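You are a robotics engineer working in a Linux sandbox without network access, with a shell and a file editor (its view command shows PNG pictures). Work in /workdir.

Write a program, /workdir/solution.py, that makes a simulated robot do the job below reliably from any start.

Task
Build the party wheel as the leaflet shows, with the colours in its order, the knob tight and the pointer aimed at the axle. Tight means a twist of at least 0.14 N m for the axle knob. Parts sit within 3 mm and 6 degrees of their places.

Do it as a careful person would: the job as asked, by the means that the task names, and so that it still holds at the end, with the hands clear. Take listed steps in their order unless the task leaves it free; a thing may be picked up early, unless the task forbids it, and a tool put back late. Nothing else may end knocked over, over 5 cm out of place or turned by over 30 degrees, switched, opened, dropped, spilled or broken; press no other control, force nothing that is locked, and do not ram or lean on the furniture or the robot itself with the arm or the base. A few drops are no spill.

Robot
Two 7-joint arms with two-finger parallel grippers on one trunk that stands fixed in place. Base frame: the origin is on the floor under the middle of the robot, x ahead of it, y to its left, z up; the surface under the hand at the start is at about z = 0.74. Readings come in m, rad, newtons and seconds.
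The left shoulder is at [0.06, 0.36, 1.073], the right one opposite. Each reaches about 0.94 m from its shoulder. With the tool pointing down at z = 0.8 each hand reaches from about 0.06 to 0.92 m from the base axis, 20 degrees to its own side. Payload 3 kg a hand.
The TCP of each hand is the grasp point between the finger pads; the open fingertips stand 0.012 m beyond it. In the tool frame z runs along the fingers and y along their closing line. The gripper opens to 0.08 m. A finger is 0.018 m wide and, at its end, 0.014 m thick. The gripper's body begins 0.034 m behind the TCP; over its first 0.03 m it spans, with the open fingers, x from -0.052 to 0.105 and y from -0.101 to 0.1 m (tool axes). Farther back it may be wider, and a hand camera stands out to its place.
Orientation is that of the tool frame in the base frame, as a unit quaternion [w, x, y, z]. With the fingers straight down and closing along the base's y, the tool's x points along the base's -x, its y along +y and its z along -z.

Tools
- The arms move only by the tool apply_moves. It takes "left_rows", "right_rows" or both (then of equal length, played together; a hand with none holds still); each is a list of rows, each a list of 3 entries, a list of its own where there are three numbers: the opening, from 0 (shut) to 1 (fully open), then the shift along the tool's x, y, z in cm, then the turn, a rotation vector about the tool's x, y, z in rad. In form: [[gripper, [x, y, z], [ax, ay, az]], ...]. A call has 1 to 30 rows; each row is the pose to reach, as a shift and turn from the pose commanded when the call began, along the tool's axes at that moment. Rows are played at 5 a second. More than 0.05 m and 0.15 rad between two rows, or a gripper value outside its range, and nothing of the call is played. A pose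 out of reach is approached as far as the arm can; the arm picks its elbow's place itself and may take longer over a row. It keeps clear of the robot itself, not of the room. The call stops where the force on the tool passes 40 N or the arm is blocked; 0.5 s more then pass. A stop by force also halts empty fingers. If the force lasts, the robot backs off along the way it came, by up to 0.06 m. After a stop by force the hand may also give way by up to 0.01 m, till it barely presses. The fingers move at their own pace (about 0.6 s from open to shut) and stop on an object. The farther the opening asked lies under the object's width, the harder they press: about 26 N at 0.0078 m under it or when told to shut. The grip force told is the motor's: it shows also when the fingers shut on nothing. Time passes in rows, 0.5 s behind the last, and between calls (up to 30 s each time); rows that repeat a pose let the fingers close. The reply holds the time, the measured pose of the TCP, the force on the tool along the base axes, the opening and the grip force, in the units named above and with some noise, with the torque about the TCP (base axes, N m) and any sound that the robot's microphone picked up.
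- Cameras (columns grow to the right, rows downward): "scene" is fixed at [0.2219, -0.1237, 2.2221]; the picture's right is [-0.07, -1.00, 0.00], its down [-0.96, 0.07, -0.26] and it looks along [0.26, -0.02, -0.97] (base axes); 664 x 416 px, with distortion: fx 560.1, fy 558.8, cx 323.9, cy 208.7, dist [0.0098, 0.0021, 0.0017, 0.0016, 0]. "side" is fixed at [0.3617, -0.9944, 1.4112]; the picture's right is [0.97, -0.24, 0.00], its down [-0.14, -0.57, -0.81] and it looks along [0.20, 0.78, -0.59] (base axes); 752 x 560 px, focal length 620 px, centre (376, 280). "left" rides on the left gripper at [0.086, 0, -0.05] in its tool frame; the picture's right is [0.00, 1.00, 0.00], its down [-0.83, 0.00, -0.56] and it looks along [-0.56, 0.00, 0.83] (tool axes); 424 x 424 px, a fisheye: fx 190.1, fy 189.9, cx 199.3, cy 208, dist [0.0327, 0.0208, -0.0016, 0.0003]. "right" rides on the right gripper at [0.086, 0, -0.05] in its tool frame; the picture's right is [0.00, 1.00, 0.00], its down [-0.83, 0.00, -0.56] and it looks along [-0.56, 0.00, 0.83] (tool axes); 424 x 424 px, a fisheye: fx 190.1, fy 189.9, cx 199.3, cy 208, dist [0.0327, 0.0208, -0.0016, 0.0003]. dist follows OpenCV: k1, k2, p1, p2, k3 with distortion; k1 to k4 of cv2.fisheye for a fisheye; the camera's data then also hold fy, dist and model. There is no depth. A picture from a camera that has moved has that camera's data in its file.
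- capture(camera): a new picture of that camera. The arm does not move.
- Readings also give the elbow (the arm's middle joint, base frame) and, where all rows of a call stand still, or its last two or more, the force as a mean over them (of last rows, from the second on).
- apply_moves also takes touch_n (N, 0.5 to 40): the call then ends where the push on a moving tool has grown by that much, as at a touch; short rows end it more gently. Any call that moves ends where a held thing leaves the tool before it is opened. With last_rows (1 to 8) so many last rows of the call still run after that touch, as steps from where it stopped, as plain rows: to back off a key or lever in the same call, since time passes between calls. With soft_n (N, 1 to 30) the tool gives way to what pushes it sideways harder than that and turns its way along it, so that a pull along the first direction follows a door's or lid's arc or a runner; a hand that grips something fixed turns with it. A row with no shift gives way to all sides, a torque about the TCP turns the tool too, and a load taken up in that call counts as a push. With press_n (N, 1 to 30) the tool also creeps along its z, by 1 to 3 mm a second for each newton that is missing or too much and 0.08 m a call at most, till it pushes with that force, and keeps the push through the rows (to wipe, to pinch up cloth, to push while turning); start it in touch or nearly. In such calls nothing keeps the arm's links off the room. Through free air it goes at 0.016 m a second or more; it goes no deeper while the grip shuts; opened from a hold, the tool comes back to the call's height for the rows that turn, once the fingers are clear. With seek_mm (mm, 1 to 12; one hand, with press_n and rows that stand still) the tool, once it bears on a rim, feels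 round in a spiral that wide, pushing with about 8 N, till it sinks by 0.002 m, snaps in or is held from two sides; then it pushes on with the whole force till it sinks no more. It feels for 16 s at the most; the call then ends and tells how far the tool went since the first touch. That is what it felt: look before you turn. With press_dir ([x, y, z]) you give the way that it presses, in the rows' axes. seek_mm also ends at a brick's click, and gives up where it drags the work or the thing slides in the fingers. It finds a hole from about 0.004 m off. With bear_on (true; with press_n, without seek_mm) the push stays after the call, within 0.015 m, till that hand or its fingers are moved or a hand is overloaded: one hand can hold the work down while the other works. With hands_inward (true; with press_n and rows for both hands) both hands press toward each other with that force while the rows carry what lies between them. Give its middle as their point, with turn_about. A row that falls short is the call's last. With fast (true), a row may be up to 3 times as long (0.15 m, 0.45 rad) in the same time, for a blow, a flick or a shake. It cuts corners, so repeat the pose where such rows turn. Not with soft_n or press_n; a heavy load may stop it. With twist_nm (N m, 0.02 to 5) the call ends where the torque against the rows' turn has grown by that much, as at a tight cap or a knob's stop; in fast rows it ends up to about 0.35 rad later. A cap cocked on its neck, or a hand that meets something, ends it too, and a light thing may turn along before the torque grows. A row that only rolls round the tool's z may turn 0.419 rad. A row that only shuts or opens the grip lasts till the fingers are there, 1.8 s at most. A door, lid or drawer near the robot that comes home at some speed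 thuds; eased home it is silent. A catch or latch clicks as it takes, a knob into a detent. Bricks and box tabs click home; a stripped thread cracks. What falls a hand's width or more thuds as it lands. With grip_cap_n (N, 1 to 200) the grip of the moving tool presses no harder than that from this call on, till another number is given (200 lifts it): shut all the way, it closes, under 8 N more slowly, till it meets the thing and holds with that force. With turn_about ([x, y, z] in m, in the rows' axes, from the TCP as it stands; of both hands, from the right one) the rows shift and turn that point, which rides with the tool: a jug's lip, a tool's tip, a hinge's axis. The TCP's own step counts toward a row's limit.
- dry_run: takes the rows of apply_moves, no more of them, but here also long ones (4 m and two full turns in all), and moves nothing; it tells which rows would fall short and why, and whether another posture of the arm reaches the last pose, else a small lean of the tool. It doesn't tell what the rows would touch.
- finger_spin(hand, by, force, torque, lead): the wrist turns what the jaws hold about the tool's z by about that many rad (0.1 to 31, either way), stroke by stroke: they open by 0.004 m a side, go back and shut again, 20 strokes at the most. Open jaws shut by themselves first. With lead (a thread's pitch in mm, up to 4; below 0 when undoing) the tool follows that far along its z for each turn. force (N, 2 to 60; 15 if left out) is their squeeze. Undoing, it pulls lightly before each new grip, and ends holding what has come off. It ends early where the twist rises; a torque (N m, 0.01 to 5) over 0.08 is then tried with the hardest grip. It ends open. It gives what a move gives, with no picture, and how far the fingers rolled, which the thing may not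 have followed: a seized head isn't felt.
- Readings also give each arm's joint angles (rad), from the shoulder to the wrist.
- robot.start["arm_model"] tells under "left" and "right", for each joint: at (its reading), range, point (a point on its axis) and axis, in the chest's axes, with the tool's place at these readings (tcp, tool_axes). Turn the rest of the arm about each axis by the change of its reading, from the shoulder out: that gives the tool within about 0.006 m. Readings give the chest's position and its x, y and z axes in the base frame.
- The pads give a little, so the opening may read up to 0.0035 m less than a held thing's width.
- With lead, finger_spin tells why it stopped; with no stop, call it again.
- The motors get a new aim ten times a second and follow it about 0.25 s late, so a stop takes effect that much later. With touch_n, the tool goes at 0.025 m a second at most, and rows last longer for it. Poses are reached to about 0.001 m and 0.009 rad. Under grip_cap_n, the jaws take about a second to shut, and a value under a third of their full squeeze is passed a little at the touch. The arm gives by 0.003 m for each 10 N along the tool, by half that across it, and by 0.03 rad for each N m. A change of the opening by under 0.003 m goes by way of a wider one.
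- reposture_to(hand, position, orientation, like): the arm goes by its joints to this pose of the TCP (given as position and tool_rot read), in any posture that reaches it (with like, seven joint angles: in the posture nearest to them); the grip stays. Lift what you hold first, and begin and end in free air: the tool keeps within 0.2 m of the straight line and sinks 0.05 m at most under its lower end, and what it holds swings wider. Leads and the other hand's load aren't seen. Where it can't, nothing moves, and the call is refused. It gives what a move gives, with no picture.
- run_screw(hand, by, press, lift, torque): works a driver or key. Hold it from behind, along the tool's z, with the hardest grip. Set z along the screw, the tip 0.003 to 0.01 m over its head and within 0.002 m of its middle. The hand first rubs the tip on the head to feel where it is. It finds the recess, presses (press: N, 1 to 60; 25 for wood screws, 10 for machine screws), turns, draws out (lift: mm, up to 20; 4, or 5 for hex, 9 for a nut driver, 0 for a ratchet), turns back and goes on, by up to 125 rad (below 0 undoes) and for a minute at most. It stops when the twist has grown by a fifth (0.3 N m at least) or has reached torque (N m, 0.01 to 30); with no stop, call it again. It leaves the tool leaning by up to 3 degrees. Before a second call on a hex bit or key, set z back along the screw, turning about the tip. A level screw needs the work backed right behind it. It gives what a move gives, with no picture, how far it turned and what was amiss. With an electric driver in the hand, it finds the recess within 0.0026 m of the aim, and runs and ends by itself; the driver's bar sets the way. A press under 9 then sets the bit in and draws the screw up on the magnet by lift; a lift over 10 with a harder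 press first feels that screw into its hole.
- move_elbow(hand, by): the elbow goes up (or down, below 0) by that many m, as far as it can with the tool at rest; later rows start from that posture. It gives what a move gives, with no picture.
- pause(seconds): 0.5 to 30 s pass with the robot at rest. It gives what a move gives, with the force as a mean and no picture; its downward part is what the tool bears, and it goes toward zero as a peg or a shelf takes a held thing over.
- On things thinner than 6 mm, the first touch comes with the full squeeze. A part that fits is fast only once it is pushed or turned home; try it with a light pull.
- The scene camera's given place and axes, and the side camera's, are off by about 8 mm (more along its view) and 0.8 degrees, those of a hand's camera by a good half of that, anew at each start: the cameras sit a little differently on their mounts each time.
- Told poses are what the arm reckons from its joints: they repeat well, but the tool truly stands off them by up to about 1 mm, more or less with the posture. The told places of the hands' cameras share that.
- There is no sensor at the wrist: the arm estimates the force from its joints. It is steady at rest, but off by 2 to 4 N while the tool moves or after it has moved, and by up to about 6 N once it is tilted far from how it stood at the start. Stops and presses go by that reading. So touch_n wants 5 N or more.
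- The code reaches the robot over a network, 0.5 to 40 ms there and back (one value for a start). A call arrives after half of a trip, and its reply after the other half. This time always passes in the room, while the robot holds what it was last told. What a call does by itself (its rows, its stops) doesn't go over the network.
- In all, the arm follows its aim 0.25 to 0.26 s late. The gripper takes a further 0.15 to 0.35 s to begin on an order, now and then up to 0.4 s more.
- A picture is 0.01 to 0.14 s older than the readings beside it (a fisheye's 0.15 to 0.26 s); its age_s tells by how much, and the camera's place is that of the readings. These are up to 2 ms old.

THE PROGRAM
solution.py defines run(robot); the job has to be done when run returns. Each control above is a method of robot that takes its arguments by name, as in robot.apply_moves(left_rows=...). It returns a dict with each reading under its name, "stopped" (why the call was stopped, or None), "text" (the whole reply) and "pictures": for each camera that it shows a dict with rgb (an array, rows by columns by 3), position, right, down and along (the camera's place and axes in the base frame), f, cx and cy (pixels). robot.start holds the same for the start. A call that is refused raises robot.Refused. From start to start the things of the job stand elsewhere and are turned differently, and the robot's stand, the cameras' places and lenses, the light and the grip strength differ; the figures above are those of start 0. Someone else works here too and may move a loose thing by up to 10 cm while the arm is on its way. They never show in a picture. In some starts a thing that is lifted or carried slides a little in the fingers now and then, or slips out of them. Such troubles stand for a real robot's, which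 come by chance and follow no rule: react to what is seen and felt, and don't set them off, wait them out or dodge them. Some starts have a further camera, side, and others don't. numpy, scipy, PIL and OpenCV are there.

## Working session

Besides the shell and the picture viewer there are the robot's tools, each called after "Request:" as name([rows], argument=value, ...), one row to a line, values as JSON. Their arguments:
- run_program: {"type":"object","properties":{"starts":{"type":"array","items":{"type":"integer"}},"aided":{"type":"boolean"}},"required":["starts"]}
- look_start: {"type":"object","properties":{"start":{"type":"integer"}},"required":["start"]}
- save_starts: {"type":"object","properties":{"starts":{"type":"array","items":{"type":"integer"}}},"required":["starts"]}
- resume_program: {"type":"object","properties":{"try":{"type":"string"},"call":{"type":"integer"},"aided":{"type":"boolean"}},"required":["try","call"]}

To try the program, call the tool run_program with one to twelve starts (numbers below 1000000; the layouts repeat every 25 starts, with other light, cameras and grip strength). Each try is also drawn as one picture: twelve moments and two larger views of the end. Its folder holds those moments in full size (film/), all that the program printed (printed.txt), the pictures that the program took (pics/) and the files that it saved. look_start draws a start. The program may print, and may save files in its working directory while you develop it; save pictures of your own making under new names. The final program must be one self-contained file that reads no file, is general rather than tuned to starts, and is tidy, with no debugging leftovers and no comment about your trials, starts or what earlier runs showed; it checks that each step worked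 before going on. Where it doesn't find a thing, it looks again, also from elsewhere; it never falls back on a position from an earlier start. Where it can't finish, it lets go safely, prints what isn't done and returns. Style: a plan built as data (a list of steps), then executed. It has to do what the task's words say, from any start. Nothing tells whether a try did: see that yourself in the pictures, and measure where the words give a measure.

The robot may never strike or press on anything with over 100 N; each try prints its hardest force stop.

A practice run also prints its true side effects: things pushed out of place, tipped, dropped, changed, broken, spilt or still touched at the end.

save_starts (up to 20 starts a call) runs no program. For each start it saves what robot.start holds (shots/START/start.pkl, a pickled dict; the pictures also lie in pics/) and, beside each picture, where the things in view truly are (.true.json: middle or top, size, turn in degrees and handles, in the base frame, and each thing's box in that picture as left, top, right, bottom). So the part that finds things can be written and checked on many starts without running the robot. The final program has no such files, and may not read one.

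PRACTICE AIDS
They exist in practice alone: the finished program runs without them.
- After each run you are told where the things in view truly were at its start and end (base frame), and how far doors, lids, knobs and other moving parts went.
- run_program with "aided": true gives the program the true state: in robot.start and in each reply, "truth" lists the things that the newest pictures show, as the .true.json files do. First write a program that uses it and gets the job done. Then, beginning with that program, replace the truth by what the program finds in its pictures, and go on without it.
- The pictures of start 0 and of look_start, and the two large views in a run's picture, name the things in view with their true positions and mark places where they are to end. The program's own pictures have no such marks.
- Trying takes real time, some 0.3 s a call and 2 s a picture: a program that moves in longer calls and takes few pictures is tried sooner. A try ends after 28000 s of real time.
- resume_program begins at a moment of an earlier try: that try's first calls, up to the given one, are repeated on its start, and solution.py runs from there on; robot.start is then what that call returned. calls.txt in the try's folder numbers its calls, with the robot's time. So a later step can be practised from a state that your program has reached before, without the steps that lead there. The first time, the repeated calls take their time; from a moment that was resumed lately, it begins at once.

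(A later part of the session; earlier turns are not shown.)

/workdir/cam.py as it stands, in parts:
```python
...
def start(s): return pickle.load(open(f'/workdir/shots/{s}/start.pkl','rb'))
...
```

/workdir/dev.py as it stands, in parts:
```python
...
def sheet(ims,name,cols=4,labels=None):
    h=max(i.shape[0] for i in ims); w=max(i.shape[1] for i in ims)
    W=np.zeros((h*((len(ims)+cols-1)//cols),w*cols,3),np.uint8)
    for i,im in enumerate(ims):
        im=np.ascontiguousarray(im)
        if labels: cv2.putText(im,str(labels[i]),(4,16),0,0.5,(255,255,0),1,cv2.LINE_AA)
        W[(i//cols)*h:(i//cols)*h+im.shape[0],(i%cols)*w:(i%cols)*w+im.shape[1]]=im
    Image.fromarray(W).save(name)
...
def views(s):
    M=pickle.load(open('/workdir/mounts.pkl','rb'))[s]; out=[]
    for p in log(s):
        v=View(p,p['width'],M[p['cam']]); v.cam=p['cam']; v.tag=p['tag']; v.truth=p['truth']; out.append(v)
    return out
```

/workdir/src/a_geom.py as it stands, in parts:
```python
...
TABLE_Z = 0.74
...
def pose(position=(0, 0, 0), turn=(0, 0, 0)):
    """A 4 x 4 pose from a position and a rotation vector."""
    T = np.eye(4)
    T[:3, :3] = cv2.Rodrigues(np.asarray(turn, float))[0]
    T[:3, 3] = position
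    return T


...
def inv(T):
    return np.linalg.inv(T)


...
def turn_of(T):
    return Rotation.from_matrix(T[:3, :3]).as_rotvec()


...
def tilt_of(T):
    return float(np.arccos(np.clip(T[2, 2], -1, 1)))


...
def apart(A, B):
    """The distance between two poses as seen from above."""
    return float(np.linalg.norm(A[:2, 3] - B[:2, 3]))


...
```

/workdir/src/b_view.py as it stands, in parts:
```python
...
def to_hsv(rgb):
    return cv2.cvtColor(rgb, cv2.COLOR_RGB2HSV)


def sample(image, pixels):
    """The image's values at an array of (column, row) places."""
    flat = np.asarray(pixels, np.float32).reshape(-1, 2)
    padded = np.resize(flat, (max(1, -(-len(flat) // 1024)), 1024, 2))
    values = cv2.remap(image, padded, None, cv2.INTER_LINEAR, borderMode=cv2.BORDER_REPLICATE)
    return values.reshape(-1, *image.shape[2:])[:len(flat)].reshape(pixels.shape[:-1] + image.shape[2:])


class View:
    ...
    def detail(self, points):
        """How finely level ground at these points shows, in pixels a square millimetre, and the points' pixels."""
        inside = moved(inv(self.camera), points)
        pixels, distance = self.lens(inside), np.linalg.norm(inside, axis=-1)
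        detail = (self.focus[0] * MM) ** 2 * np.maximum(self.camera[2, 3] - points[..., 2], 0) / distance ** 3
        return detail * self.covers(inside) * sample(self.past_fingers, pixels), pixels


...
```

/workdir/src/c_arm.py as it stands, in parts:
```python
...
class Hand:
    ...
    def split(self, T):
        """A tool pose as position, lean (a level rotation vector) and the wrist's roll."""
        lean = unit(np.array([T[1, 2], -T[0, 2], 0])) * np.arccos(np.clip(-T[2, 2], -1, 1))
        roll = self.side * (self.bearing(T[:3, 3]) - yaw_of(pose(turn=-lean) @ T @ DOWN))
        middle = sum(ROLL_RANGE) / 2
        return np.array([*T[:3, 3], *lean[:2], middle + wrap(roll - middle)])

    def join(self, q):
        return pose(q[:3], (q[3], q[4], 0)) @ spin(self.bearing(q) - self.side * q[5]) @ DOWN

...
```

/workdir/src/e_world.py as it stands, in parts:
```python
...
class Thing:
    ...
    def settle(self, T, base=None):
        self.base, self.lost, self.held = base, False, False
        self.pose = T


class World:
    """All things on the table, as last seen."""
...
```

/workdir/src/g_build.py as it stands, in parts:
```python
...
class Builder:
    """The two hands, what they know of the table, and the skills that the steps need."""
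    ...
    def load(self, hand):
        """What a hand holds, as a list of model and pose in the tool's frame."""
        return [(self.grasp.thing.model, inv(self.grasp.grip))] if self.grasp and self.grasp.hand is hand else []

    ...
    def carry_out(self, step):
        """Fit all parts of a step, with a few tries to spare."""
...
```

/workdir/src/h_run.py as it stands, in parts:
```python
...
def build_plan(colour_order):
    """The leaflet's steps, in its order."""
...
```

```bash
cd /workdir && cat src/g_build.py
```

```text
# ---------------------------------------------------------------- doing the job

SURVEY_HEIGHT = TABLE_Z + 0.2
SURVEY = {"left": [(0.5, 0.13), (0.76, 0.13), (0.78, 0.38), (0.5, 0.38)],
          "right": [(0.5, -0.13), (0.76, -0.13), (0.78, -0.38), (0.74, -0.63), (0.5, -0.63), (0.5, -0.38)]}
PARK = {"left": shift(0.45, 0.44, 1.03) @ DOWN, "right": shift(0.44, -0.62, 1.03) @ DOWN}
CARRY_HEIGHT = TABLE_Z + 0.102
RELAY_COST = {PEG: 12, POST: 8}
THREAD_PITCH, TIGHT = 1.0, 0.22
SPARE_TRIES = 7


@dataclass
class Step:
    """A step of the leaflet. `seats` gives each part's possible poses in the frame of the base; heights are over them."""
    title: str
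    base: str
    seats: dict
    entry: float
    let_go: float = 0.0
    dodge: float = 0.0
    thread: float = 0.0


class Builder:
    """The two hands, what they know of the table, and the skills that the steps need."""

    def __init__(self, robot):
        readings = dict(robot.start)
        self.hands = [Hand(robot, readings, name) for name in ("left", "right")]
        self.world = World()
        self.grasp = None
        self.busy = None

    # ---- moving and looking

    def other(self, hand):
        return self.hands[self.hands[0] is hand]

    def room(self, but=None):
        return Room(self.world.bodies(but=but))

    def load(self, hand):
        """What a hand holds, as a list of model and pose in the tool's frame."""
        return [(self.grasp.thing.model, inv(self.grasp.grip))] if self.grasp and self.grasp.hand is hand else []

    def go(self, hand, goal):
        other = self.other(hand)
        room = Room(self.world.bodies() + other.body(other.tool) + other.fingers(other.tool, other.opening))
        hand.move(*room.way(hand, goal, self.load(hand)))

    def park(self, hand):
        if np.linalg.norm((hand.tool - PARK[hand.name])[:3, 3]) > 0.02:
            self.go(hand, PARK[hand.name])

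    def travel(self, hand, goal):
        self.park(self.other(hand))
        self.busy = hand
        self.go(hand, goal)

    def look(self, hand, exact=()):
        view, other = hand.look(), self.other(hand)
        screens = [(model, h.tool @ S) for h in self.hands for model, S in self.load(h)] + other.body(other.tool)
        view.scores = self.world.track(view, exact, screens)
        return view

    def vantage(self, hand, T, turn, height=SURVEY_HEIGHT):
        """A pose from which a hand's camera sees a place well."""
        room, position = self.room(), np.array([*T[:2, 3], height])
        for _ in range(20):
            tool = hand.join([*position, 0, 0, sum(ROLL_RANGE) / 2 + turn])
            if hand.slack(tool) > 0.04 and room.clearance(hand.body(tool) + hand.fingers(tool, FULL_WIDTH)) > 0.025:
                break
            position[:2] += 0.02 * unit(np.array([0.5, 0.2 * hand.side]) - position[:2])
        return tool

    # ---- getting to know the table

    def survey(self):
        views = {hand: [] for hand in self.hands}
        for hand in self.hands:
            hand.opening = FULL_WIDTH
            for x, y in SURVEY[hand.name]:
                self.travel(hand, shift(x, y, SURVEY_HEIGHT) @ DOWN)
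                views[hand].append(hand.look())
        return views

    def get_ready(self):
        """Find the cameras' true places and the things, and read the leaflet. Returns the order of the colours."""
        views = self.survey()
        for hand in self.hands:
            hand.mount = mount_by_fingers(views[hand])
        seen = sum(views.values(), [])
        self.world.find(self.world.things, seen)
        self.find_lost([self.world[name] for name in ("plinth", "disc", "leaflet")])
        for hand in self.hands:
            hand.mount = mount_by_landmarks(views[hand], [self.world["plinth"], self.world["disc"]])
        hand = self.hands[1]
        for turn in (0, -0.6, 0.6):
            order = self.world.colour_order(seen)
            if order:
                return order
            self.travel(hand, self.vantage(hand, self.world["leaflet"].pose @ shift(-0.1, -0.12), turn - 0.8))
            seen = [self.look(hand)]
        raise Trouble("the leaflet can't be read")

    def find_lost(self, things):
        """Look for lost things, first where they were last, then all over the table."""
        for thing in things:
            if thing.lost and thing.place is not None:
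                last, views = thing.pose, []
                hand = self.hands[int(last[1, 3] < 0)]
                hand.opening = FULL_WIDTH
                for turn in (-0.8, 0.8, -2.0):
                    self.travel(hand, self.vantage(hand, last, turn))
                    views.append(self.look(hand))
                    self.world.find(self.world.things, views, around(last, 0.2), SURE if len(views) == 1 else FOUND)
                    if not thing.lost:
                        break
        if any(thing.lost for thing in things):
            self.world.find(self.world.things, sum(self.survey().values(), []))
        missing = [thing.name for thing in things if thing.lost]
        if missing:
            raise Trouble(f"not found: {', '.join(missing)}")

    # ---- choosing

    def seats(self, step, thing):
        """The seats, in the frame of the step's base, that are still free for a thing."""
        base = self.world[step.base]
        taken = [other.place for other in self.world.things if other.fitted and other.name == thing.name]
        return [S for S in step.seats[thing.name] if all(apart(S, T) > 0.01 for T in taken)], base

    def goals(self, step, thing):
        seats, base = self.seats(step, thing)
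        return Goals([shift(z=step.let_go) @ base.pose @ S for S in seats], self.room(thing), straight=step.thread > 0)

    def choose(self, step, things):
        """The easiest grasp by which one of the things can be fitted, or else be put down in a better place."""
        options = []
        for thing in things:
            room, goals = self.room(thing), self.goals(step, thing)
            picks = grasps(thing, thing.pose, self.hands, room)
            lies = 10 if tilt_of(thing.pose) > 1 else 0
            options += [(cost - lies, grasp, goal) for cost, grasp, goal in goals.transfers(picks)[:6]]
        options.sort(key=lambda option: option[0])
        easy = [option for option in options if option[0] < RELAY_COST.get(things[0].model, 6)]
        for listing in (lambda: easy, lambda: self.relays(step, things), lambda: options[len(easy):]):
            for _, grasp, goal in listing()[:8]:
                tool = grasp.thing.pose @ grasp.grip
                if grasp.hand.reaches(HOVER @ tool, tool, HOVER @ tool, HOVER @ goal @ grasp.grip, goal @ grasp.grip):
                    return grasp
        raise Trouble(f"no hand can bring the {things[0].name} to its place")

    def relays(self, step, things):
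        """Ways to put one of the things down where it can be taken and fitted with ease."""
        for thing in things:
            room, goals, options = self.room(thing), self.goals(step, thing), []
            picks = grasps(thing, thing.pose, self.hands, room)
            between = pose((thing.pose[:3, 3] + goals.poses[0][:3, 3]) / 2)
            is_round = thing.kind.rests[0][1] == 0
            for spot in free_spots(thing.model, room, between, 4):
                for poses in [spot @ np.array(ANY_TURN)] if is_round else [[spot @ turn] for turn in ANY_TURN[::3]]:
                    there = Goals(poses, room).transfers(picks, 0)[:1]
                    onward = there and goals.transfers(grasps(thing, poses[0], self.hands, room), 0)[:1]
                    if onward:
                        cost, grasp, goal = there[0]
                        options.append((cost + 2 * onward[0][0], replace(grasp, relay=goal), goal))
            if options:
                return sorted(options, key=lambda option: option[0])
        return []

    # ---- handling

    def pick(self, grasp):
        """Take a thing and lift it. Returns False if it isn't where the grasp was chosen for."""
        thing, hand, expected = grasp.thing, grasp.hand, grasp.thing.pose
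        hand.opening = grasp.opening
        self.travel(hand, HOVER @ expected @ grasp.grip)
        self.look(hand, [thing, thing.base])
        tool = thing.pose @ grasp.grip
        change = inv(expected) @ thing.pose
        if (thing.lost or apart(expected, thing.pose) > 0.008 or np.linalg.norm(turn_of(change)) > 0.3
                or self.room(thing).strain(hand, tool, grasp.opening) == np.inf):
            return False
        hand.move(shift(z=0.035) @ tool)
        if hand.feel(tool, 10, 0.005) > 2.5 * MM:
            raise Trouble(f"the fingers met something on their way to the {thing.name}")
        grasp.grip = inv(thing.pose) @ pose((0, 0, hand.tool[2, 3] - tool[2, 3])) @ tool
        hand.grip(0)
        if not -4 * MM < hand.width - grasp.width < 2.5 * MM:
            hand.grip(grasp.opening)
            raise Trouble(f"the fingers did not close on the {thing.name} as they should")
        self.grasp, thing.held = grasp, True
        hand.move(HOVER @ tool, stride=0.017)
        self.check_hold()
        return True

    def check_hold(self):
        """Make sure that the thing is still between the fingers."""
        grasp = self.grasp
        if grasp.hand.width < grasp.width - 5 * MM:
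            thing, self.grasp = grasp.thing, None
            thing.settle(grasp.hand.tool @ inv(grasp.grip))
            thing.lost = True
            raise Trouble(f"the {thing.name} slipped out of the fingers")

    def measure_hold(self, view):
        """See how the thing sits between the fingers."""
        grasp = self.grasp
        T = view.tool @ inv(grasp.grip)
        frame = pose(view.tool[:3, 3]) @ spin(np.arctan2(-view.tool[0, 1], view.tool[1, 1]))
        swing = 0.01 if grasp.thing.kind.turns(T) else 0
        T, support = fit(grasp.thing.model, T, [view], [], (2 * MM, 0.7 * MM, 0.7 * MM, 0, 0.02, swing), frame=frame)
        grasp.seen = (inv(frame) @ T @ grasp.grip @ inv(view.tool) @ frame, support[0])
        if support[0] > TRACE:
            grasp.grip = inv(T) @ view.tool

    def let_go(self, T, base=None):
        grasp, hand = self.grasp, self.grasp.hand
        hand.grip(grasp.opening)
        self.grasp = None
        grasp.thing.settle(T, base)
        hand.move(HOVER @ hand.tool, stride=0.017)

    def set_down(self, goal=None):
        """Put the held thing on the table, at a goal or wherever there is room."""
        grasp, hand, room = self.grasp, self.grasp.hand, self.room()
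        if goal is None:
            spots = free_spots(grasp.thing.model, room, hand.tool, 8)
            goals = Goals([spot @ turn @ rest for spot in spots for turn in ANY_TURN[::2]
                           for rest, _ in grasp.thing.kind.rests], room)
            ranked = goals.ranked(grasp)
            if not ranked:
                raise Trouble(f"there is no room to put the {grasp.thing.name} down")
            goal = goals.poses[ranked[0][1]]
        self.travel(hand, HOVER @ goal @ grasp.grip)
        self.check_hold()
        hand.move(shift(z=0.012) @ goal @ grasp.grip)
        hand.feel(shift(z=-MM) @ goal @ grasp.grip, 5)
        self.let_go(goal)

    def bring(self, step):
        """Carry the held thing over a seat and down to just above its mate. Returns the seat."""
        grasp, hand, thing = self.grasp, self.grasp.hand, self.grasp.thing
        seats, base = self.seats(step, thing)
        wheel = [self.world["plinth"], self.world["disc"], base]
        for _ in range(4):
            ranked = self.goals(step, thing).ranked(grasp)
            if not ranked:
                break
            seat, before = seats[ranked[0][1]], base.pose
            dodged = seat @ shift(step.dodge)
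            height = max(CARRY_HEIGHT - (before @ seat)[2, 3], step.entry + 0.015)
            self.travel(hand, shift(z=height) @ before @ dodged @ grasp.grip)
            self.check_hold()
            if thing.model is DISC:
                self.watch(self.other(hand), base)
            self.measure_hold(self.look(hand, wheel))
            if base.lost:
                break
            if apart(before @ seat, base.pose @ seat) < 0.008:
                hand.move(shift(z=step.entry + 4 * MM) @ base.pose @ dodged @ grasp.grip, stride=0.02)
                self.check_hold()
                self.measure_hold(self.look(hand, wheel))
                return seat
        raise Trouble(f"the {thing.name} can't be brought to its place")

    def watch(self, hand, thing):
        """Let the free hand look at a thing from the side."""
        hand.opening = FULL_WIDTH
        x, y = thing.pose[:2, 3]
        self.go(hand, shift(x, y + 0.3 * hand.side, TABLE_Z + 0.22) @ spin(-hand.side * np.pi / 2) @ DOWN @ pitch(-0.3))
        self.look(hand)
        self.park(hand)

    def insert(self, step, seat):
        """Lower the held thing into its seat. Returns whether it went all the way."""
        grasp, hand = self.grasp, self.grasp.hand
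        goal = self.world[step.base].pose @ seat @ grasp.grip
        hand.move(shift(z=step.entry + 2.5 * MM) @ goal)
        home = shift(z=step.let_go or step.thread - 2 * MM) @ goal
        short = hand.feel(home, 6)
        self.shorts = [short]
        if short > 3.5 * MM:
            hand.play([hand.tool] * 2, press_n=6, seek_mm=3, press_dir=(-hand.tool[2, :3]).tolist())
            self.shorts.append(hand.tool[2, 3] - home[2, 3])
            short = hand.feel(shift(z=home[2, 3] - hand.tool[2, 3]) @ hand.tool, 6)
            self.shorts.append(short)
        self.check_hold()
        return short <= 3.5 * MM

    def screw(self, step):
        """Turn the knob until the twist has reached the mark twice in a row."""
        hand, turned, stalls = self.grasp.hand, 0.0, 0
        needed = 2 * np.pi * step.thread / (THREAD_PITCH * MM)
        while stalls < 2 and turned < 2 * needed:
            rolled = hand.call("finger_spin", hand=hand.name, by=25, lead=THREAD_PITCH, torque=TIGHT)["fingers rolled"]
            turned, stalls = turned + abs(rolled), 0 if abs(rolled) > 24 else stalls + 1 if abs(rolled) < 0.5 else 1
        self.turned = turned
        return stalls == 2 and turned > needed / 2

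    def fit_in(self, step):
        """Bring the held thing to a seat, fit it there and check that it sits."""
        grasp, hand, thing, base = self.grasp, self.grasp.hand, self.grasp.thing, self.world[step.base]
        for _ in range(3):
            seat = self.bring(step)
            if self.insert(step, seat):
                break
            hand.move(shift(z=step.entry + 0.02) @ hand.tool, stride=0.01)
        else:
            raise Trouble(f"the {thing.name} does not go in")
        tight = not step.thread or self.screw(step)
        if thing.model is DISC:
            seat = step.seats["disc"][0]
        self.let_go(base.pose @ seat, base)
        thing.fitted = True
        view = self.look(hand, [self.world["plinth"], self.world["disc"], base])
        if not (tight and self.sits(thing, [view])):
            thing.settle(thing.pose)
            thing.fitted = False
            raise Trouble(f"the {thing.name} does not sit right")

    def sits(self, thing, views):
        finding = examine(thing.kind, thing.pose, views, self.world.bodies(thing.pose, thing), 5 * MM)
        self.finding = finding
        return finding.score > 2 * TRACE and apart(finding.pose, thing.pose) < 2.5 * MM

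    def recover(self):
        """After a trouble: put down what is held, and lift the hand clear."""
        hand = self.busy
        if self.grasp:
            self.check_hold()
        if hand and hand.tool[2, 3] < CARRY_HEIGHT + 0.04:
            hand.move(HOVER @ hand.tool, stride=0.017)
        if self.grasp:
            self.set_down()

    def carry_out(self, step):
        """Fit all parts of a step, with a few tries to spare."""
        things, last = [thing for thing in self.world.things if thing.name in step.seats], None
        for _ in range(2 * len(things) + SPARE_TRIES):
            loose = [thing for thing in things if not thing.fitted]
            if not loose:
                return
            try:
                if last:
                    self.recover()
                last = None
                self.find_lost([self.world[step.base]] + ([thing for thing in loose if not thing.lost] or loose))
                grasp = self.choose(step, [thing for thing in loose if not thing.lost])
                if grasp.thing.model is DISC:
                    self.travel(grasp.hand, self.vantage(grasp.hand, self.world[step.base].pose, 0, CARRY_HEIGHT + 0.02))
                    self.look(grasp.hand, [self.world[step.base]])
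                if self.pick(grasp):
                    self.fit_in(step) if grasp.relay is None else self.set_down(grasp.relay)
            except Trouble as trouble:
                print(f"{step.title}: {trouble}")
                last = trouble
        if not all(thing.fitted for thing in things):
            raise Trouble(str(last or "the parts keep moving"))
```

```bash
cd /workdir && cat dev.py && cat e5.py && cat xh.py && cat e5.txt && ls runs | tail -40
```

```text
import numpy as np, cv2, pickle, glob
from PIL import Image
np.set_printoptions(suppress=True,linewidth=200,precision=3)
for f in sorted(glob.glob('/workdir/src/[a-w]_*.py')): exec(compile(open(f).read(),f,'exec'))
from cam import load, start, truth
def draw(view,items,box=None,k=4,pad=18):
    """items: (model, T_cam, screens)"""
    P=[Sight(view,m,T,sc,most=400).lines(T)[0] for m,T,sc in items]
    A=np.concatenate(P)
    if box is None:
        if not len(A): A=np.array([[200,200.]])
        c=(A.min(0)+A.max(0))/2; r=(A.max(0)-A.min(0)).max()/2+pad
        box=(c[0]-r,c[1]-r,2*r)
    S=k if k>20 else int(box[2]*k); s=S/box[2]
    M=np.array([[s,0,-box[0]*s],[0,s,-box[1]*s]])
    im=cv2.warpAffine(np.clip(view.rgb*1.25,0,255).astype(np.uint8),M,(S,S),flags=cv2.INTER_CUBIC)
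    for p in A:
        q=(p-box[:2])*s; cv2.circle(im,(int(round(q[0]*8)),int(round(q[1]*8))),6,(0,255,255),-1,cv2.LINE_AA,3)
    return im
def sheet(ims,name,cols=4,labels=None):
    h=max(i.shape[0] for i in ims); w=max(i.shape[1] for i in ims)
    W=np.zeros((h*((len(ims)+cols-1)//cols),w*cols,3),np.uint8)
    for i,im in enumerate(ims):
        im=np.ascontiguousarray(im)
        if labels: cv2.putText(im,str(labels[i]),(4,16),0,0.5,(255,255,0),1,cv2.LINE_AA)
        W[(i//cols)*h:(i//cols)*h+im.shape[0],(i%cols)*w:(i%cols)*w+im.shape[1]]=im
    Image.fromarray(W).save(name)
def topview(view,T,half,res):
    g=np.arange(-half,half,res); X,Y=np.meshgrid(g,-g)
    P=moved(T,np.dstack([X,Y,0*X])*MM)
    uv=view.pixels(P).astype(np.float32)
    return np.clip(cv2.remap(view.rgb,uv,None,cv2.INTER_CUBIC)*1.25,0,255).astype(np.uint8)
def gridim(im,half,res,step=10):
    im=im.copy(); o=im.copy()
    for v in np.arange(-(half//step)*step,half,step):
        p=int(round((v+half)/res)); c=(255,255,255) if v else (255,0,0)
        cv2.line(o,(p,0),(p,len(im)),c,1); cv2.line(o,(0,p),(len(im),p),c,1)
    return cv2.addWeighted(im,0.75,o,0.25,0)
def coarse(view,model,T,r=10,yaws=(0,),step=1.0,screens=()):
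    best=(-1,T); O=grid(r*MM,step*MM)
    for a in yaws:
        s,_=search(view,model,T@spin(a),O,screens)
        if s.max()>best[0]: best=(s.max(),pose(O[s.argmax()])@T@spin(a))
    return best
def aff(t,s):
    A=np.diag([*s,1.0]); A[:3,3]=np.array(t)*MM; return A
def rounded(l,w,h,r,at=(0,0),z0=0,**k):
    pts=[]
    for a in np.radians([0,22.5,45,67.5,90]):
        for z in (z0+h-r+r*np.sin(a),z0+r-r*np.sin(a)):
            for c in oblong(l-2*r,w-2*r,at):
                for b in np.radians([0,30,60,90]): pts.append([*(c+np.sign(c-at)*r*np.cos(a)*np.array([np.cos(b),np.sin(b)])),z])
    return Solid(np.round(pts,6),**k)
def line_only(line):
    m=Model([prism(oblong(.01,.01),-50,-49.99,weight=0)],[line]); return m
def shape_fit(V,T0,pieces,mount_free=False,reaches=(4,3,2,1.5,1.5),pose_spread=(3,3,0.001,.05),mount0=None):
    """pieces: name -> (model, [placements], spread of tx,ty,tz,sx,sy,sz (sy<0: tied to sx)), scale about z=0 of model"""
    names=list(pieces); sp=[*(np.array(pose_spread[:3])*MM),pose_spread[3]]+([.005]*3+[.008]*3 if mount_free else [1e-9]*6)
    for n in names: sp+=[max(abs(v),1e-9) for v in pieces[n][2]]
    m0=V[0].mount if mount0 is None else mount0
    def parts(x):
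        T=shift(*x[:3])@T0@spin(x[3]); out=[]
        for k,n in enumerate(names):
            y=x[10+6*k:16+6*k].copy()
            if pieces[n][2][4]<0: y[4]=y[3]
            for P in pieces[n][1]: out.append((pieces[n][0],T@P@aff(y[:3],1+y[3:])))
        return T,out
    def scene(x):
        M=m0@pose(x[4:7],x[7:10]); T,out=parts(x); E=[]
        for v in V:
            C=inv(v.tool@M); W=[(m,C@A) for m,A in out]
            F=[(FINGER,inv(M)@f) for f in finger_poses(v.width)] if 'FINGER' in globals() else []
            E+=[(v,m,A,[w for w in W if w[1] is not A]+F) for m,A in W]
        return E
    x,s=adjust(scene,sp,reaches)
    T,out=parts(x); M=m0@pose(x[4:7],x[7:10])
    print('pose',(T[:3,3]*1000).round(2),np.degrees(yaw_of(T)).round(2),'mount',((inv(NOMINAL_MOUNT)@M)[:3,3]*1000).round(2),np.degrees(turn_of(inv(NOMINAL_MOUNT)@M)).round(3),'support',np.mean(s).round(3))
    for k,n in enumerate(names):
        y=x[10+6*k:16+6*k].copy()
        if pieces[n][2][4]<0: y[4]=y[3]
        m=pieces[n][0]; pts=m.points[m.rim_weight>0] if m.solids[0].weight==0 else m.corners
        c=moved(pieces[n][1][0]@aff(y[:3],1+y[3:]),pts)*1000
        print('  ',n,'min',c.min(0).round(2),'max',c.max(0).round(2),'size',(c.max(0)-c.min(0)).round(2),'mid',((c.max(0)+c.min(0))/2).round(2))
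    E=scene(x); n=len(out)
    return T,M,[[(e[1],e[2],e[3]) for e in E[i*n:(i+1)*n]] for i in range(len(V))]
def log(s): return pickle.load(open(glob.glob(f'/workdir/runs/01[4-6]_start{s}/log.pkl')[0],'rb'))

def views(s):
    M=pickle.load(open('/workdir/mounts.pkl','rb'))[s]; out=[]
    for p in log(s):
        v=View(p,p['width'],M[p['cam']]); v.cam=p['cam']; v.tag=p['tag']; v.truth=p['truth']; out.append(v)
    return out
from dev import *
import sys
NAME={'plinth':'wheel plinth','disc':'wheel disc','ring':'bearing ring','washer':'hub washer','peg':'wheel peg'}
def truths(V):
    T={}
    for v in V:
        for t in v.truth: T[(t['name'],tuple(t['centre']))]=t
    return list(T.values())
def one(s):
    V=[v for v in views(s) if v.tag=='survey']; TR=truths(V); rows=[]; t0=time.time()
    W=World(); W.find(W.things,V); order=W.colour_order(V) if not W['leaflet'].lost else None
    for t in W.things:
        if t.lost: rows.append((s,t.name,999,0,0,None,np.zeros((150,150,3),np.uint8))); continue
        tr=[x for x in TR if x['name']==NAME.get(t.name,t.name)]; m=t.model
        err=min(np.linalg.norm(moved(t.pose,(m.corners.min(0)+m.corners.max(0))/2)[:2]-x['centre'][:2]) for x in tr)*1e3 if tr else 0
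        v=best_views(m,t.pose,V)[0]
        im=draw(v[0],[(m,inv(v[0].camera)@t.pose,())],k=150,pad=10) if v else np.zeros((150,150,3),np.uint8)
        nxt=0
        if t.name in('pointer','knob') or t is W['peg']:
            e=Thing(t.name,t.kind); W.find([e],V,least=0); nxt=0 if e.lost else e.finding.score
        rows.append((s,t.name,err,t.finding.score,nxt,t.pose,im))
    print(s,round(time.time()-t0),''.join(c[0] for c in order or '?'),end='; ',flush=True)
    return rows
if __name__=='__main__':
    from multiprocessing import Pool
    cv2.setNumThreads(1)
    S=[int(a) for a in sys.argv[1:]] or range(100,125)
    R=sum(Pool(2).map(one,S,1),[]); pickle.dump(R,open('found.pkl','wb')); print()
    for name in KINDS:
        r=[x for x in R if x[1]==name]
        print(f'{name:13s} err',np.round(np.median([x[2] for x in r]),1),[(x[0],int(x[2])) for x in r if x[2]>3],'low',[(x[0],round(float(x[3]),2)) for x in sorted(r,key=lambda x:x[3])[:3]],'med',np.median([x[3] for x in r]).round(2),'next',np.round(max(x[4] for x in r),2))

import pickle
np.set_printoptions(suppress=True,precision=4,linewidth=200)
LOG=[]
def say(h,label,r=None):
    r=r or h.readings
    lines=r['text'].split('\n')
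    extra=[l for l in lines if not l.startswith(('left_','right_','chest','time','stops so far','left joints','right joints'))]
    print(label,'t',r['time'],'p',h.reading('position'),'F',h.reading('contact_force'),'M',h.reading('torque'),'w',h.width,'g',h.reading('grip_force'),extra)
def shot(h,tag):
    r=h.call('capture',camera=h.name); p=dict(r['pictures'][h.name]); p.update(cam=h.name,width=h.width,tag=tag,truth=r.get('truth'),tool=h.tool); LOG.append(p)
    pickle.dump(LOG,open('log.pkl','wb')); return r
def tr(r,*names):
    for t in r.get('truth',[]):
        if any(n in t['name'] for n in names): print('   truth',t['name'],t['centre'],t['yaw'],t['tilt'],t['foot_top_z'])
def at(x,y,z,yaw=0): return shift(x,y,z)@spin(np.radians(yaw))@DOWN
import time
_call=Hand.call
TIMES=[]
def timed(self,control,**k):
    t=time.time(); s=self.readings['time']; r=_call(self,control,**k); TIMES.append((control,round(time.time()-t,2),round(self.readings['time']-s,2),[a for a in k if 'rows' not in a])); return r
Hand.call=timed
def locate(h,model,T,yaw=True,r=4,yaws=(0,),tag=''):
    rr=shot(h,tag); v=View(rr['pictures'][h.name],h.width,h.mount); h.offset=v.tool[:3,3]-h.reading('position')
    g=np.arange(-r,r+.1,1)*MM; best=(-1,T)
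    for a in yaws:
        P=[T@spin(a)]+[shift(x,y)@T@spin(a) for x in g for y in g]; s=search(v,model,P)
        if s.max()>best[0]: best=(s.max(),P[s.argmax()])
    T=best[1]; C=inv(v.camera); F=[(m,C@S) for m,S in v.fingers()]
    f=lambda x: shift(x[0],x[1])@T@spin(x[2])
    x,s=adjust(lambda x:[(v,model,C@f(x),F)],[.003,.003,.05 if yaw else 1e-6])
    T=f(x); print('  located',tag,T[:3,3],np.degrees(yaw_of(T)).round(2),'support',np.round(s,2)); return T,rr
def hands(robot):
    rd=dict(robot.start); L,R=Hand(robot,rd,'left'),Hand(robot,rd,'right')
    ML,MR,_=pickle.load(open('/workdir/m10b.pkl','rb')); L.mount=ML; R.mount=shift(z=-.0023)@MR
    return L,R
def yawed(T,dz,yaw=0): return shift(z=dz)@T@spin(np.radians(yaw))@DOWN
101 46 bogpry; 100 48 bogpry; 103 35 bogpry; 102 39 bogpry; 104 37 ?; 105 38 bogpry; 106 47 bogpry; 107 45 bogpry; 108 48 bogpry; 109 49 bogpry; 110 47 bogpry; 111 48 bogpry; 003_start0
004_start0
005_start10
006_start23
007_start10
008_start10
009_start10
010_start10
011_start10
012_start10
013_start10
014_start100
014_start101
014_start102
014_start103
015_start104
015_start105
015_start106
015_start107
015_start108
015_start109
015_start111
015_start112
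015_start113
015_start115
015_start117
015_start118
016_start110
016_start114
016_start116
016_start119
016_start120
016_start121
016_start122
016_start123
016_start124
```

View /workdir/start0/pics/000_side.png

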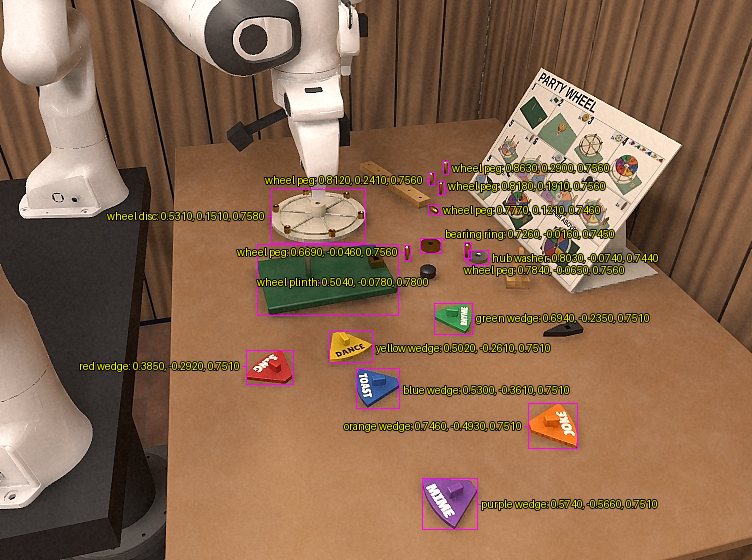

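```bash
cd /workdir && cat > p1.py <<'EOF'
"""planner test with a kinematic stand-in"""
from dev import *
import sys
ST=pickle.load(open('shots/0/start.pkl','rb'))
class Fake:
    class Refused(Exception): pass
    def __init__(s):
        s.start={k:v for k,v in ST.items() if k!='pictures'}; s.r=dict(s.start); s.t=0; s.B=None; s.notes=[]
    def T(s,n):
        w,x,y,z=s.r[n+'_tool_rot']; return pose(s.r[n+'_position'],Rotation.from_quat([x,y,z,w]).as_rotvec())
    def apply_moves(s,left_rows=None,right_rows=None,**k):
        for n,rows in (('left',left_rows),('right',right_rows)):
            if rows:
                T0=s.T(n); last=np.eye(4)
                for g,p,a in rows:
                    S=pose(np.array(p)/100,a); d=inv(last)@S; last=S
                    if np.linalg.norm(d[:3,3])>0.0501 or np.linalg.norm(turn_of(d))>0.1501: raise s.Refused(f'row too long {d[:3,3]} {turn_of(d)}')
                T=T0@S; x,y,z,w=Rotation.from_matrix(T[:3,:3]).as_quat(); s.r[n+'_position']=T[:3,3].tolist(); s.r[n+'_tool_rot']=[w,x,y,z]
                s.r[n+'_width']=g*0.08 if g>0 else s.w; s.t+=0.5+0.2*len(rows)
        return dict(s.r,stopped=None,time=s.t)
    def dry_run(s,**k): return dict(text='every row is in reach')
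def layout(s,f='found.pkl'):
    W=World(); rows=[r for r in pickle.load(open(f,'rb')) if r[0]==s]
    for t,r in zip(W.things,rows):
        if r[5] is not None: t.settle(r[5])
    if apart(W['post'].pose,W['stand'].pose)<.003: W['post'].settle(W['post'].pose,W['stand'])
    return W
def one(s):
    R=Fake(); B=Builder(R); B.world=layout(s); t0=time.process_time(); out=[]
    B.look=lambda *a,**k: None; B.measure_hold=lambda v: None; B.sits=lambda *a: True; B.screw=lambda st: True
    def choose(step,things):
        t=time.process_time(); g=Builder.choose(B,step,things); R.w=g.width; T=g.thing.pose@g.grip; q=g.hand.split(T)
        lean=np.degrees(np.arcsin(T[2,0]))
        out.append(f"{g.thing.name.split()[0][:4]}:{g.hand.name[0]}{lean:+.0f}/{g.cost:.1f}{'R' if g.relay is not None else ''}{'L' if tilt_of(g.thing.pose)>1 else ''}"+(f'({time.process_time()-t:.0f}s)' if time.process_time()-t>4 else '')); return g
    B.choose=choose
    try:
        for step in build_plan(['blue','orange','green','purple','red','yellow']): B.carry_out(step)
    except Trouble as e: out.append(f'FAILED {e}')
    print(s,f'sim {R.t:.0f} cpu {time.process_time()-t0:.0f}',' '.join(o for o in out if '-v' in sys.argv or not (o[-1].isdigit() and o.split(':')[-1][1:4] in('+0/','-0/') and float(o.split('/')[1])<1.5)),flush=True)
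if __name__=='__main__':
    from multiprocessing import Pool
    S=[int(a) for a in sys.argv[1:] if a.isdigit()] or range(100,125)
    Pool(2).map(one,S,1)
EOF
sleep 200; cat e5.txt; ls -la found*.pkl
```

```text
101 46 bogpry; 100 48 bogpry; 103 35 bogpry; 102 39 bogpry; 104 37 ?; 105 38 bogpry; 106 47 bogpry; 107 45 bogpry; 108 48 bogpry; 109 49 bogpry; 110 47 bogpry; 111 48 bogpry; 112 45 bogpry; 113 44 bogpry; 115 47 bogpry; 114 48 bogpry; 116 40 bogpry; 117 43 bogpry; 118 38 ?; 119 38 bogpry; 120 33 bogpry; 121 36 bogpry; 122 36 bogpry; -rw-r--r-- 1 agent agent 37272547 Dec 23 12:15 found.pkl
-rw-r--r-- 1 agent agent 37272547 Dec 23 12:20 found0.pkl
```

```bash
cd /workdir && sleep 50; cat e5.txt | tail -22; export OMP_NUM_THREADS=1; timeout 500 python p1.py 100 101 -v
```

```text
101 46 bogpry; 100 48 bogpry; 103 35 bogpry; 102 39 bogpry; 104 37 ?; 105 38 bogpry; 106 47 bogpry; 107 45 bogpry; 108 48 bogpry; 109 49 bogpry; 110 47 bogpry; 111 48 bogpry; 112 45 bogpry; 113 44 bogpry; 115 47 bogpry; 114 48 bogpry; 116 40 bogpry; 117 43 bogpry; 118 38 ?; 119 38 bogpry; 120 33 bogpry; 121 36 bogpry; 122 36 bogpry; 123 39 bogpry; 124 31 bogpry; 
leaflet       err 0.0 [] low [(118, 0.67), (122, 0.78), (102, 0.78)] med 0.84 next 0
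plinth        err 0.6 [] low [(105, 0.57), (122, 0.58), (102, 0.6)] med 0.62 next 0
disc          err 0.8 [] low [(104, 0.41), (119, 0.41), (114, 0.43)] med 0.53 next 0
rack          err 0.0 [] low [(122, 0.47), (109, 0.5), (120, 0.51)] med 0.58 next 0
red wedge     err 0.9 [] low [(124, 0.51), (111, 0.55), (122, 0.56)] med 0.62 next 0
orange wedge  err 0.8 [] low [(122, 0.5), (121, 0.54), (113, 0.55)] med 0.6 next 0
yellow wedge  err 0.6 [] low [(105, 0.57), (122, 0.57), (121, 0.59)] med 0.64 next 0
green wedge   err 0.7 [] low [(108, 0.54), (124, 0.57), (122, 0.58)] med 0.64 next 0
blue wedge    err 0.8 [] low [(121, 0.53), (105, 0.58), (119, 0.59)] med 0.64 next 0
purple wedge  err 0.8 [(118, 999)] low [(118, 0.0), (122, 0.53), (121, 0.54)] med 0.62 next 0
stand         err 0.0 [(121, 999)] low [(121, 0.0), (118, 0.29), (105, 0.3)] med 0.4 next 0
pointer       err 0.0 [] low [(118, 0.27), (111, 0.51), (122, 0.53)] med 0.62 next 0.35
knob          err 0.0 [(121, 999)] low [(121, 0.0), (105, 0.61), (108, 0.63)] med 0.71 next 0.54
washer        err 0.8 [] low [(100, 0.43), (116, 0.49), (105, 0.49)] med 0.6 next 0
ring          err 0.9 [(124, 999)] low [(124, 0.0), (122, 0.48), (118, 0.54)] med 0.6 next 0
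post          err 0.0 [(121, 999)] low [(121, 0.0), (116, 0.22), (105, 0.24)] med 0.31 next 0
peg           err 1.0 [(102, 3), (104, 999), (104, 999), (112, 999), (112, 999), (112, 999), (118, 999), (118, 999)] low [(104, 0.0), (104, 0.0), (112, 0.0)] med 0.44 next 0.43
pointer onto the post: no hand can bring the pointer to its place
pointer onto the post: no hand can bring the pointer to its place
pointer onto the post: no hand can bring the pointer to its place
pointer onto the post: no hand can bring the pointer to its place
pointer onto the post: no hand can bring the pointer to its place
pointer onto the post: no hand can bring the pointer to its place
pointer onto the post: no hand can bring the pointer to its place
pointer onto the post: no hand can bring the pointer to its place
pointer onto the post: no hand can bring the pointer to its place
101 sim 339 cpu 32 ring:r+0/0.1 disc:r+0/0.1 red:r+0/0.1 blue:r+0/0.2 gree:r+0/0.6 purp:r+0/0.2 yell:r+0/0.7 oran:r+0/0.9 peg:r+0/0.1(7s) peg:r+0/0.1(7s) peg:l+0/0.1(5s) peg:l+0/0.1 peg:r+25/1.5 peg:l+15/1.5 wash:r+0/0.2 knob:r+0/0.2 post:r+0/0.1 FAILED no hand can bring the pointer to its place
pegs into the rim: no hand can bring the peg to its place
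pegs into the rim: no hand can bring the peg to its place
pegs into the rim: no hand can bring the peg to its place
pegs into the rim: no hand can bring the peg to its place
pegs into the rim: no hand can bring the peg to its place
pegs into the rim: no hand can bring the peg to its place
pegs into the rim: no hand can bring the peg to its place
pegs into the rim: no hand can bring the peg to its place
pegs into the rim: no hand can bring the peg to its place
pegs into the rim: no hand can bring the peg to its place
pegs into the rim: no hand can bring the peg to its place
pegs into the rim: no hand can bring the peg to its place
pegs into the rim: no hand can bring the peg to its place
pegs into the rim: no hand can bring the peg to its place
100 sim 271 cpu 38 ring:r+0/0.1 disc:l+0/0.1 purp:r+0/0.0 yell:r+0/0.1 oran:r+0/0.1 gree:r+0/0.2 red:r+0/0.4 blue:r+0/0.8 peg:r+0/0.0(9s) peg:l+0/0.3(8s) peg:l+0/0.7(5s) peg:r+0/1.0 peg:l+15/1.6 FAILED no hand can bring the peg to its place
```

```bash
cd /workdir && export OMP_NUM_THREADS=1; cat > e7.py <<'EOF'
from dev import *
import sys
ims=[];lab=[]
for s in [int(a) for a in sys.argv[1:]]:
    V=[v for v in views(s) if v.tag=='survey']
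    xs,ys=np.arange(0.1,1.3,.004),np.arange(-1.1,0.8,.004)
    X,Y=np.meshgrid(xs,ys,indexing='ij'); G=np.dstack([X,Y,0*X+TABLE_Z])[::-1,::-1]
    tot=0;w=1e-4
    for v in V:
        d,p=v.detail(G); d=d[...,None]**2
        tot=tot+d*sample(np.dstack([v.balanced,v.bare]),p); w=w+d
    M=tot/w
    ims+=[np.clip(M[...,:3]*330,0,255).astype(np.uint8),np.repeat((M[...,3:]*255).astype(np.uint8),3,2)]; lab+=[s,'']
sheet(ims,'v/e7.png',4,lab)
EOF
python e7.py 104 112 118 121 124 100 122 105
```

```text
(no output)
```

View /workdir/v/e7.png

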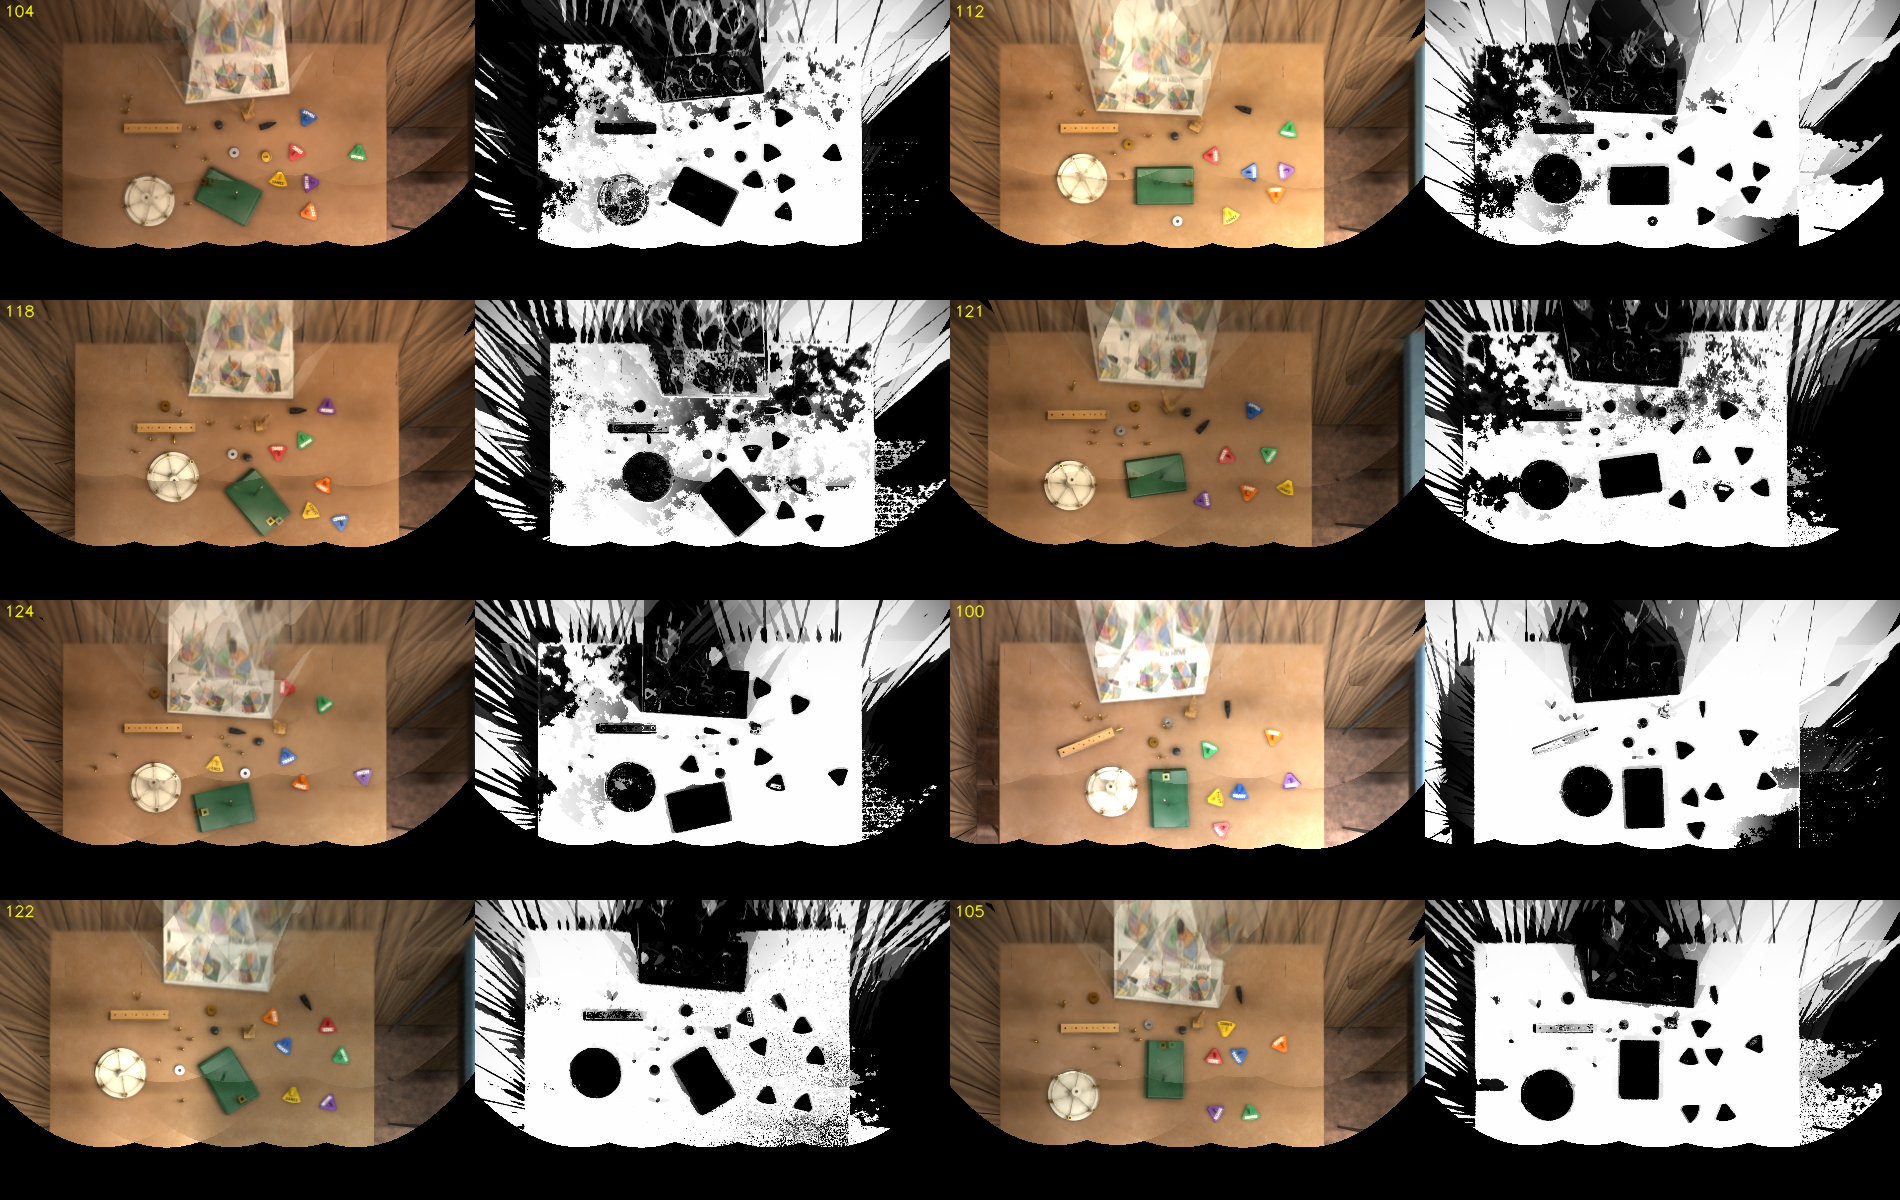

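```bash
cd /workdir && export OMP_NUM_THREADS=1; cat > e8.py <<'EOF'
from dev import *
import sys
for s in range(100,125):
    V=[v for v in views(s) if v.tag=='survey']
    xs,ys=np.arange(0.3,1.3,.004),np.arange(-1.0,0.8,.004)
    X,Y=np.meshgrid(xs,ys,indexing='ij'); G=np.dstack([X,Y,0*X+TABLE_Z])
    tot=0;w=1e-4
    for v in V:
        d,p=v.detail(G); d=d[...,None]**2
        tot=tot+d*sample(v.balanced,p); w=w+d
    M=(tot/w).sum(2)
    gy=np.median(np.gradient(M,axis=1)[(xs>.5)&(xs<1.08)],axis=0); gx=np.median(np.gradient(M,axis=0)[:,(ys>-.65)&(ys<.5)],axis=1)
    l=ys[gy.argmin()]; r=ys[gy.argmax()]; f=xs[gx.argmin()]
    hs=[]
    for v in V:
        d,p=v.detail(G[::4,::4]); ok=(d>0)&(X[::4,::4]<1.08)&(abs(Y[::4,::4]+.07)<.55)
        hs.append(sample(to_hsv(v.balanced),p)[ok])
    hs=np.concatenate(hs); hs=hs[(abs(hs[:,0]-28)<12)&(hs[:,1]>.25)]
    print(s,np.round([l,r,l-r,f],3),'hue',np.percentile(hs[:,0],[3,50,97]).round(0),'sat',np.percentile(hs[:,1],[3,50,97]).round(2),'val',np.percentile(hs[:,2],[3,50,97]).round(2))
EOF
python e8.py
```

```text
100 [ 0.6   -0.7    1.3    1.124] hue [25. 28. 32.] sat [0.35 0.44 0.57] val [0.4  0.67 0.83]
101 [ 0.448 -0.848  1.296  1.12 ] hue [27. 29. 33.] sat [0.39 0.51 0.7 ] val [0.18 0.52 0.68]
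102 [-0.948 -0.548 -0.4    1.128] hue [25. 30. 33.] sat [0.35 0.46 0.58] val [0.29 0.59 0.71]
103 [ 0.548 -0.748  1.296  1.12 ] hue [26. 28. 33.] sat [0.36 0.5  0.61] val [0.27 0.47 0.61]
104 [ 0.548 -0.748  1.296  1.124] hue [25. 26. 34.] sat [0.28 0.55 0.66] val [0.29 0.48 0.67]
105 [ 0.596 -0.696  1.292  1.124] hue [27. 29. 34.] sat [0.4  0.49 0.62] val [0.32 0.49 0.64]
106 [ 0.548 -0.748  1.296  1.124] hue [25. 27. 32.] sat [0.34 0.52 0.63] val [0.34 0.55 0.69]
107 [ 0.548 -0.748  1.296  1.124] hue [24. 27. 32.] sat [0.38 0.48 0.6 ] val [0.38 0.63 0.77]
108 [ 0.496 -0.8    1.296  1.124] hue [25. 26. 32.] sat [0.38 0.49 0.6 ] val [0.34 0.52 0.69]
109 [ 0.548 -0.748  1.296  1.124] hue [26. 27. 33.] sat [0.38 0.5  0.61] val [0.33 0.53 0.68]
110 [ 0.548 -0.748  1.296  1.124] hue [27. 29. 33.] sat [0.35 0.44 0.55] val [0.4  0.6  0.76]
111 [ 0.644 -0.648  1.292  1.124] hue [24. 26. 32.] sat [0.31 0.51 0.62] val [0.3  0.48 0.64]
112 [ 0.596 -0.696  1.292  1.12 ] hue [27. 30. 37.] sat [0.28 0.54 0.66] val [0.39 0.67 0.85]
113 [ 0.596 -0.7    1.296  1.124] hue [27. 30. 34.] sat [0.36 0.51 0.61] val [0.4  0.63 0.77]
114 [ 0.644 -0.648  1.292  1.124] hue [26. 28. 33.] sat [0.3  0.51 0.63] val [0.41 0.65 0.79]
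115 [ 0.596 -0.7    1.296  1.124] hue [26. 27. 32.] sat [0.39 0.5  0.62] val [0.33 0.55 0.69]
116 [ 0.448 -0.848  1.296  1.124] hue [28. 30. 34.] sat [0.38 0.47 0.61] val [0.24 0.56 0.72]
117 [ 0.596 -0.696  1.292  1.172] hue [26. 28. 33.] sat [0.4  0.52 0.64] val [0.35 0.51 0.67]
118 [ 0.496 -0.796  1.292  1.124] hue [26. 27. 35.] sat [0.27 0.55 0.66] val [0.32 0.49 0.74]
119 [ 0.548 -0.748  1.296  1.124] hue [25. 26. 33.] sat [0.26 0.54 0.66] val [0.34 0.52 0.76]
120 [ 0.496 -0.796  1.292  1.12 ] hue [29. 30. 34.] sat [0.36 0.44 0.56] val [0.29 0.43 0.55]
121 [ 0.644 -0.648  1.292  1.172] hue [27. 28. 37.] sat [0.3  0.55 0.66] val [0.31 0.46 0.63]
122 [ 0.596 -0.7    1.296  1.172] hue [28. 31. 35.] sat [0.38 0.47 0.6 ] val [0.33 0.47 0.71]
123 [ 0.448 -0.848  1.296  1.172] hue [26. 27. 35.] sat [0.29 0.52 0.66] val [0.26 0.54 0.71]
124 [ 0.544 -0.748  1.292  1.12 ] hue [26. 28. 35.] sat [0.29 0.51 0.65] val [0.29 0.5  0.66]
```

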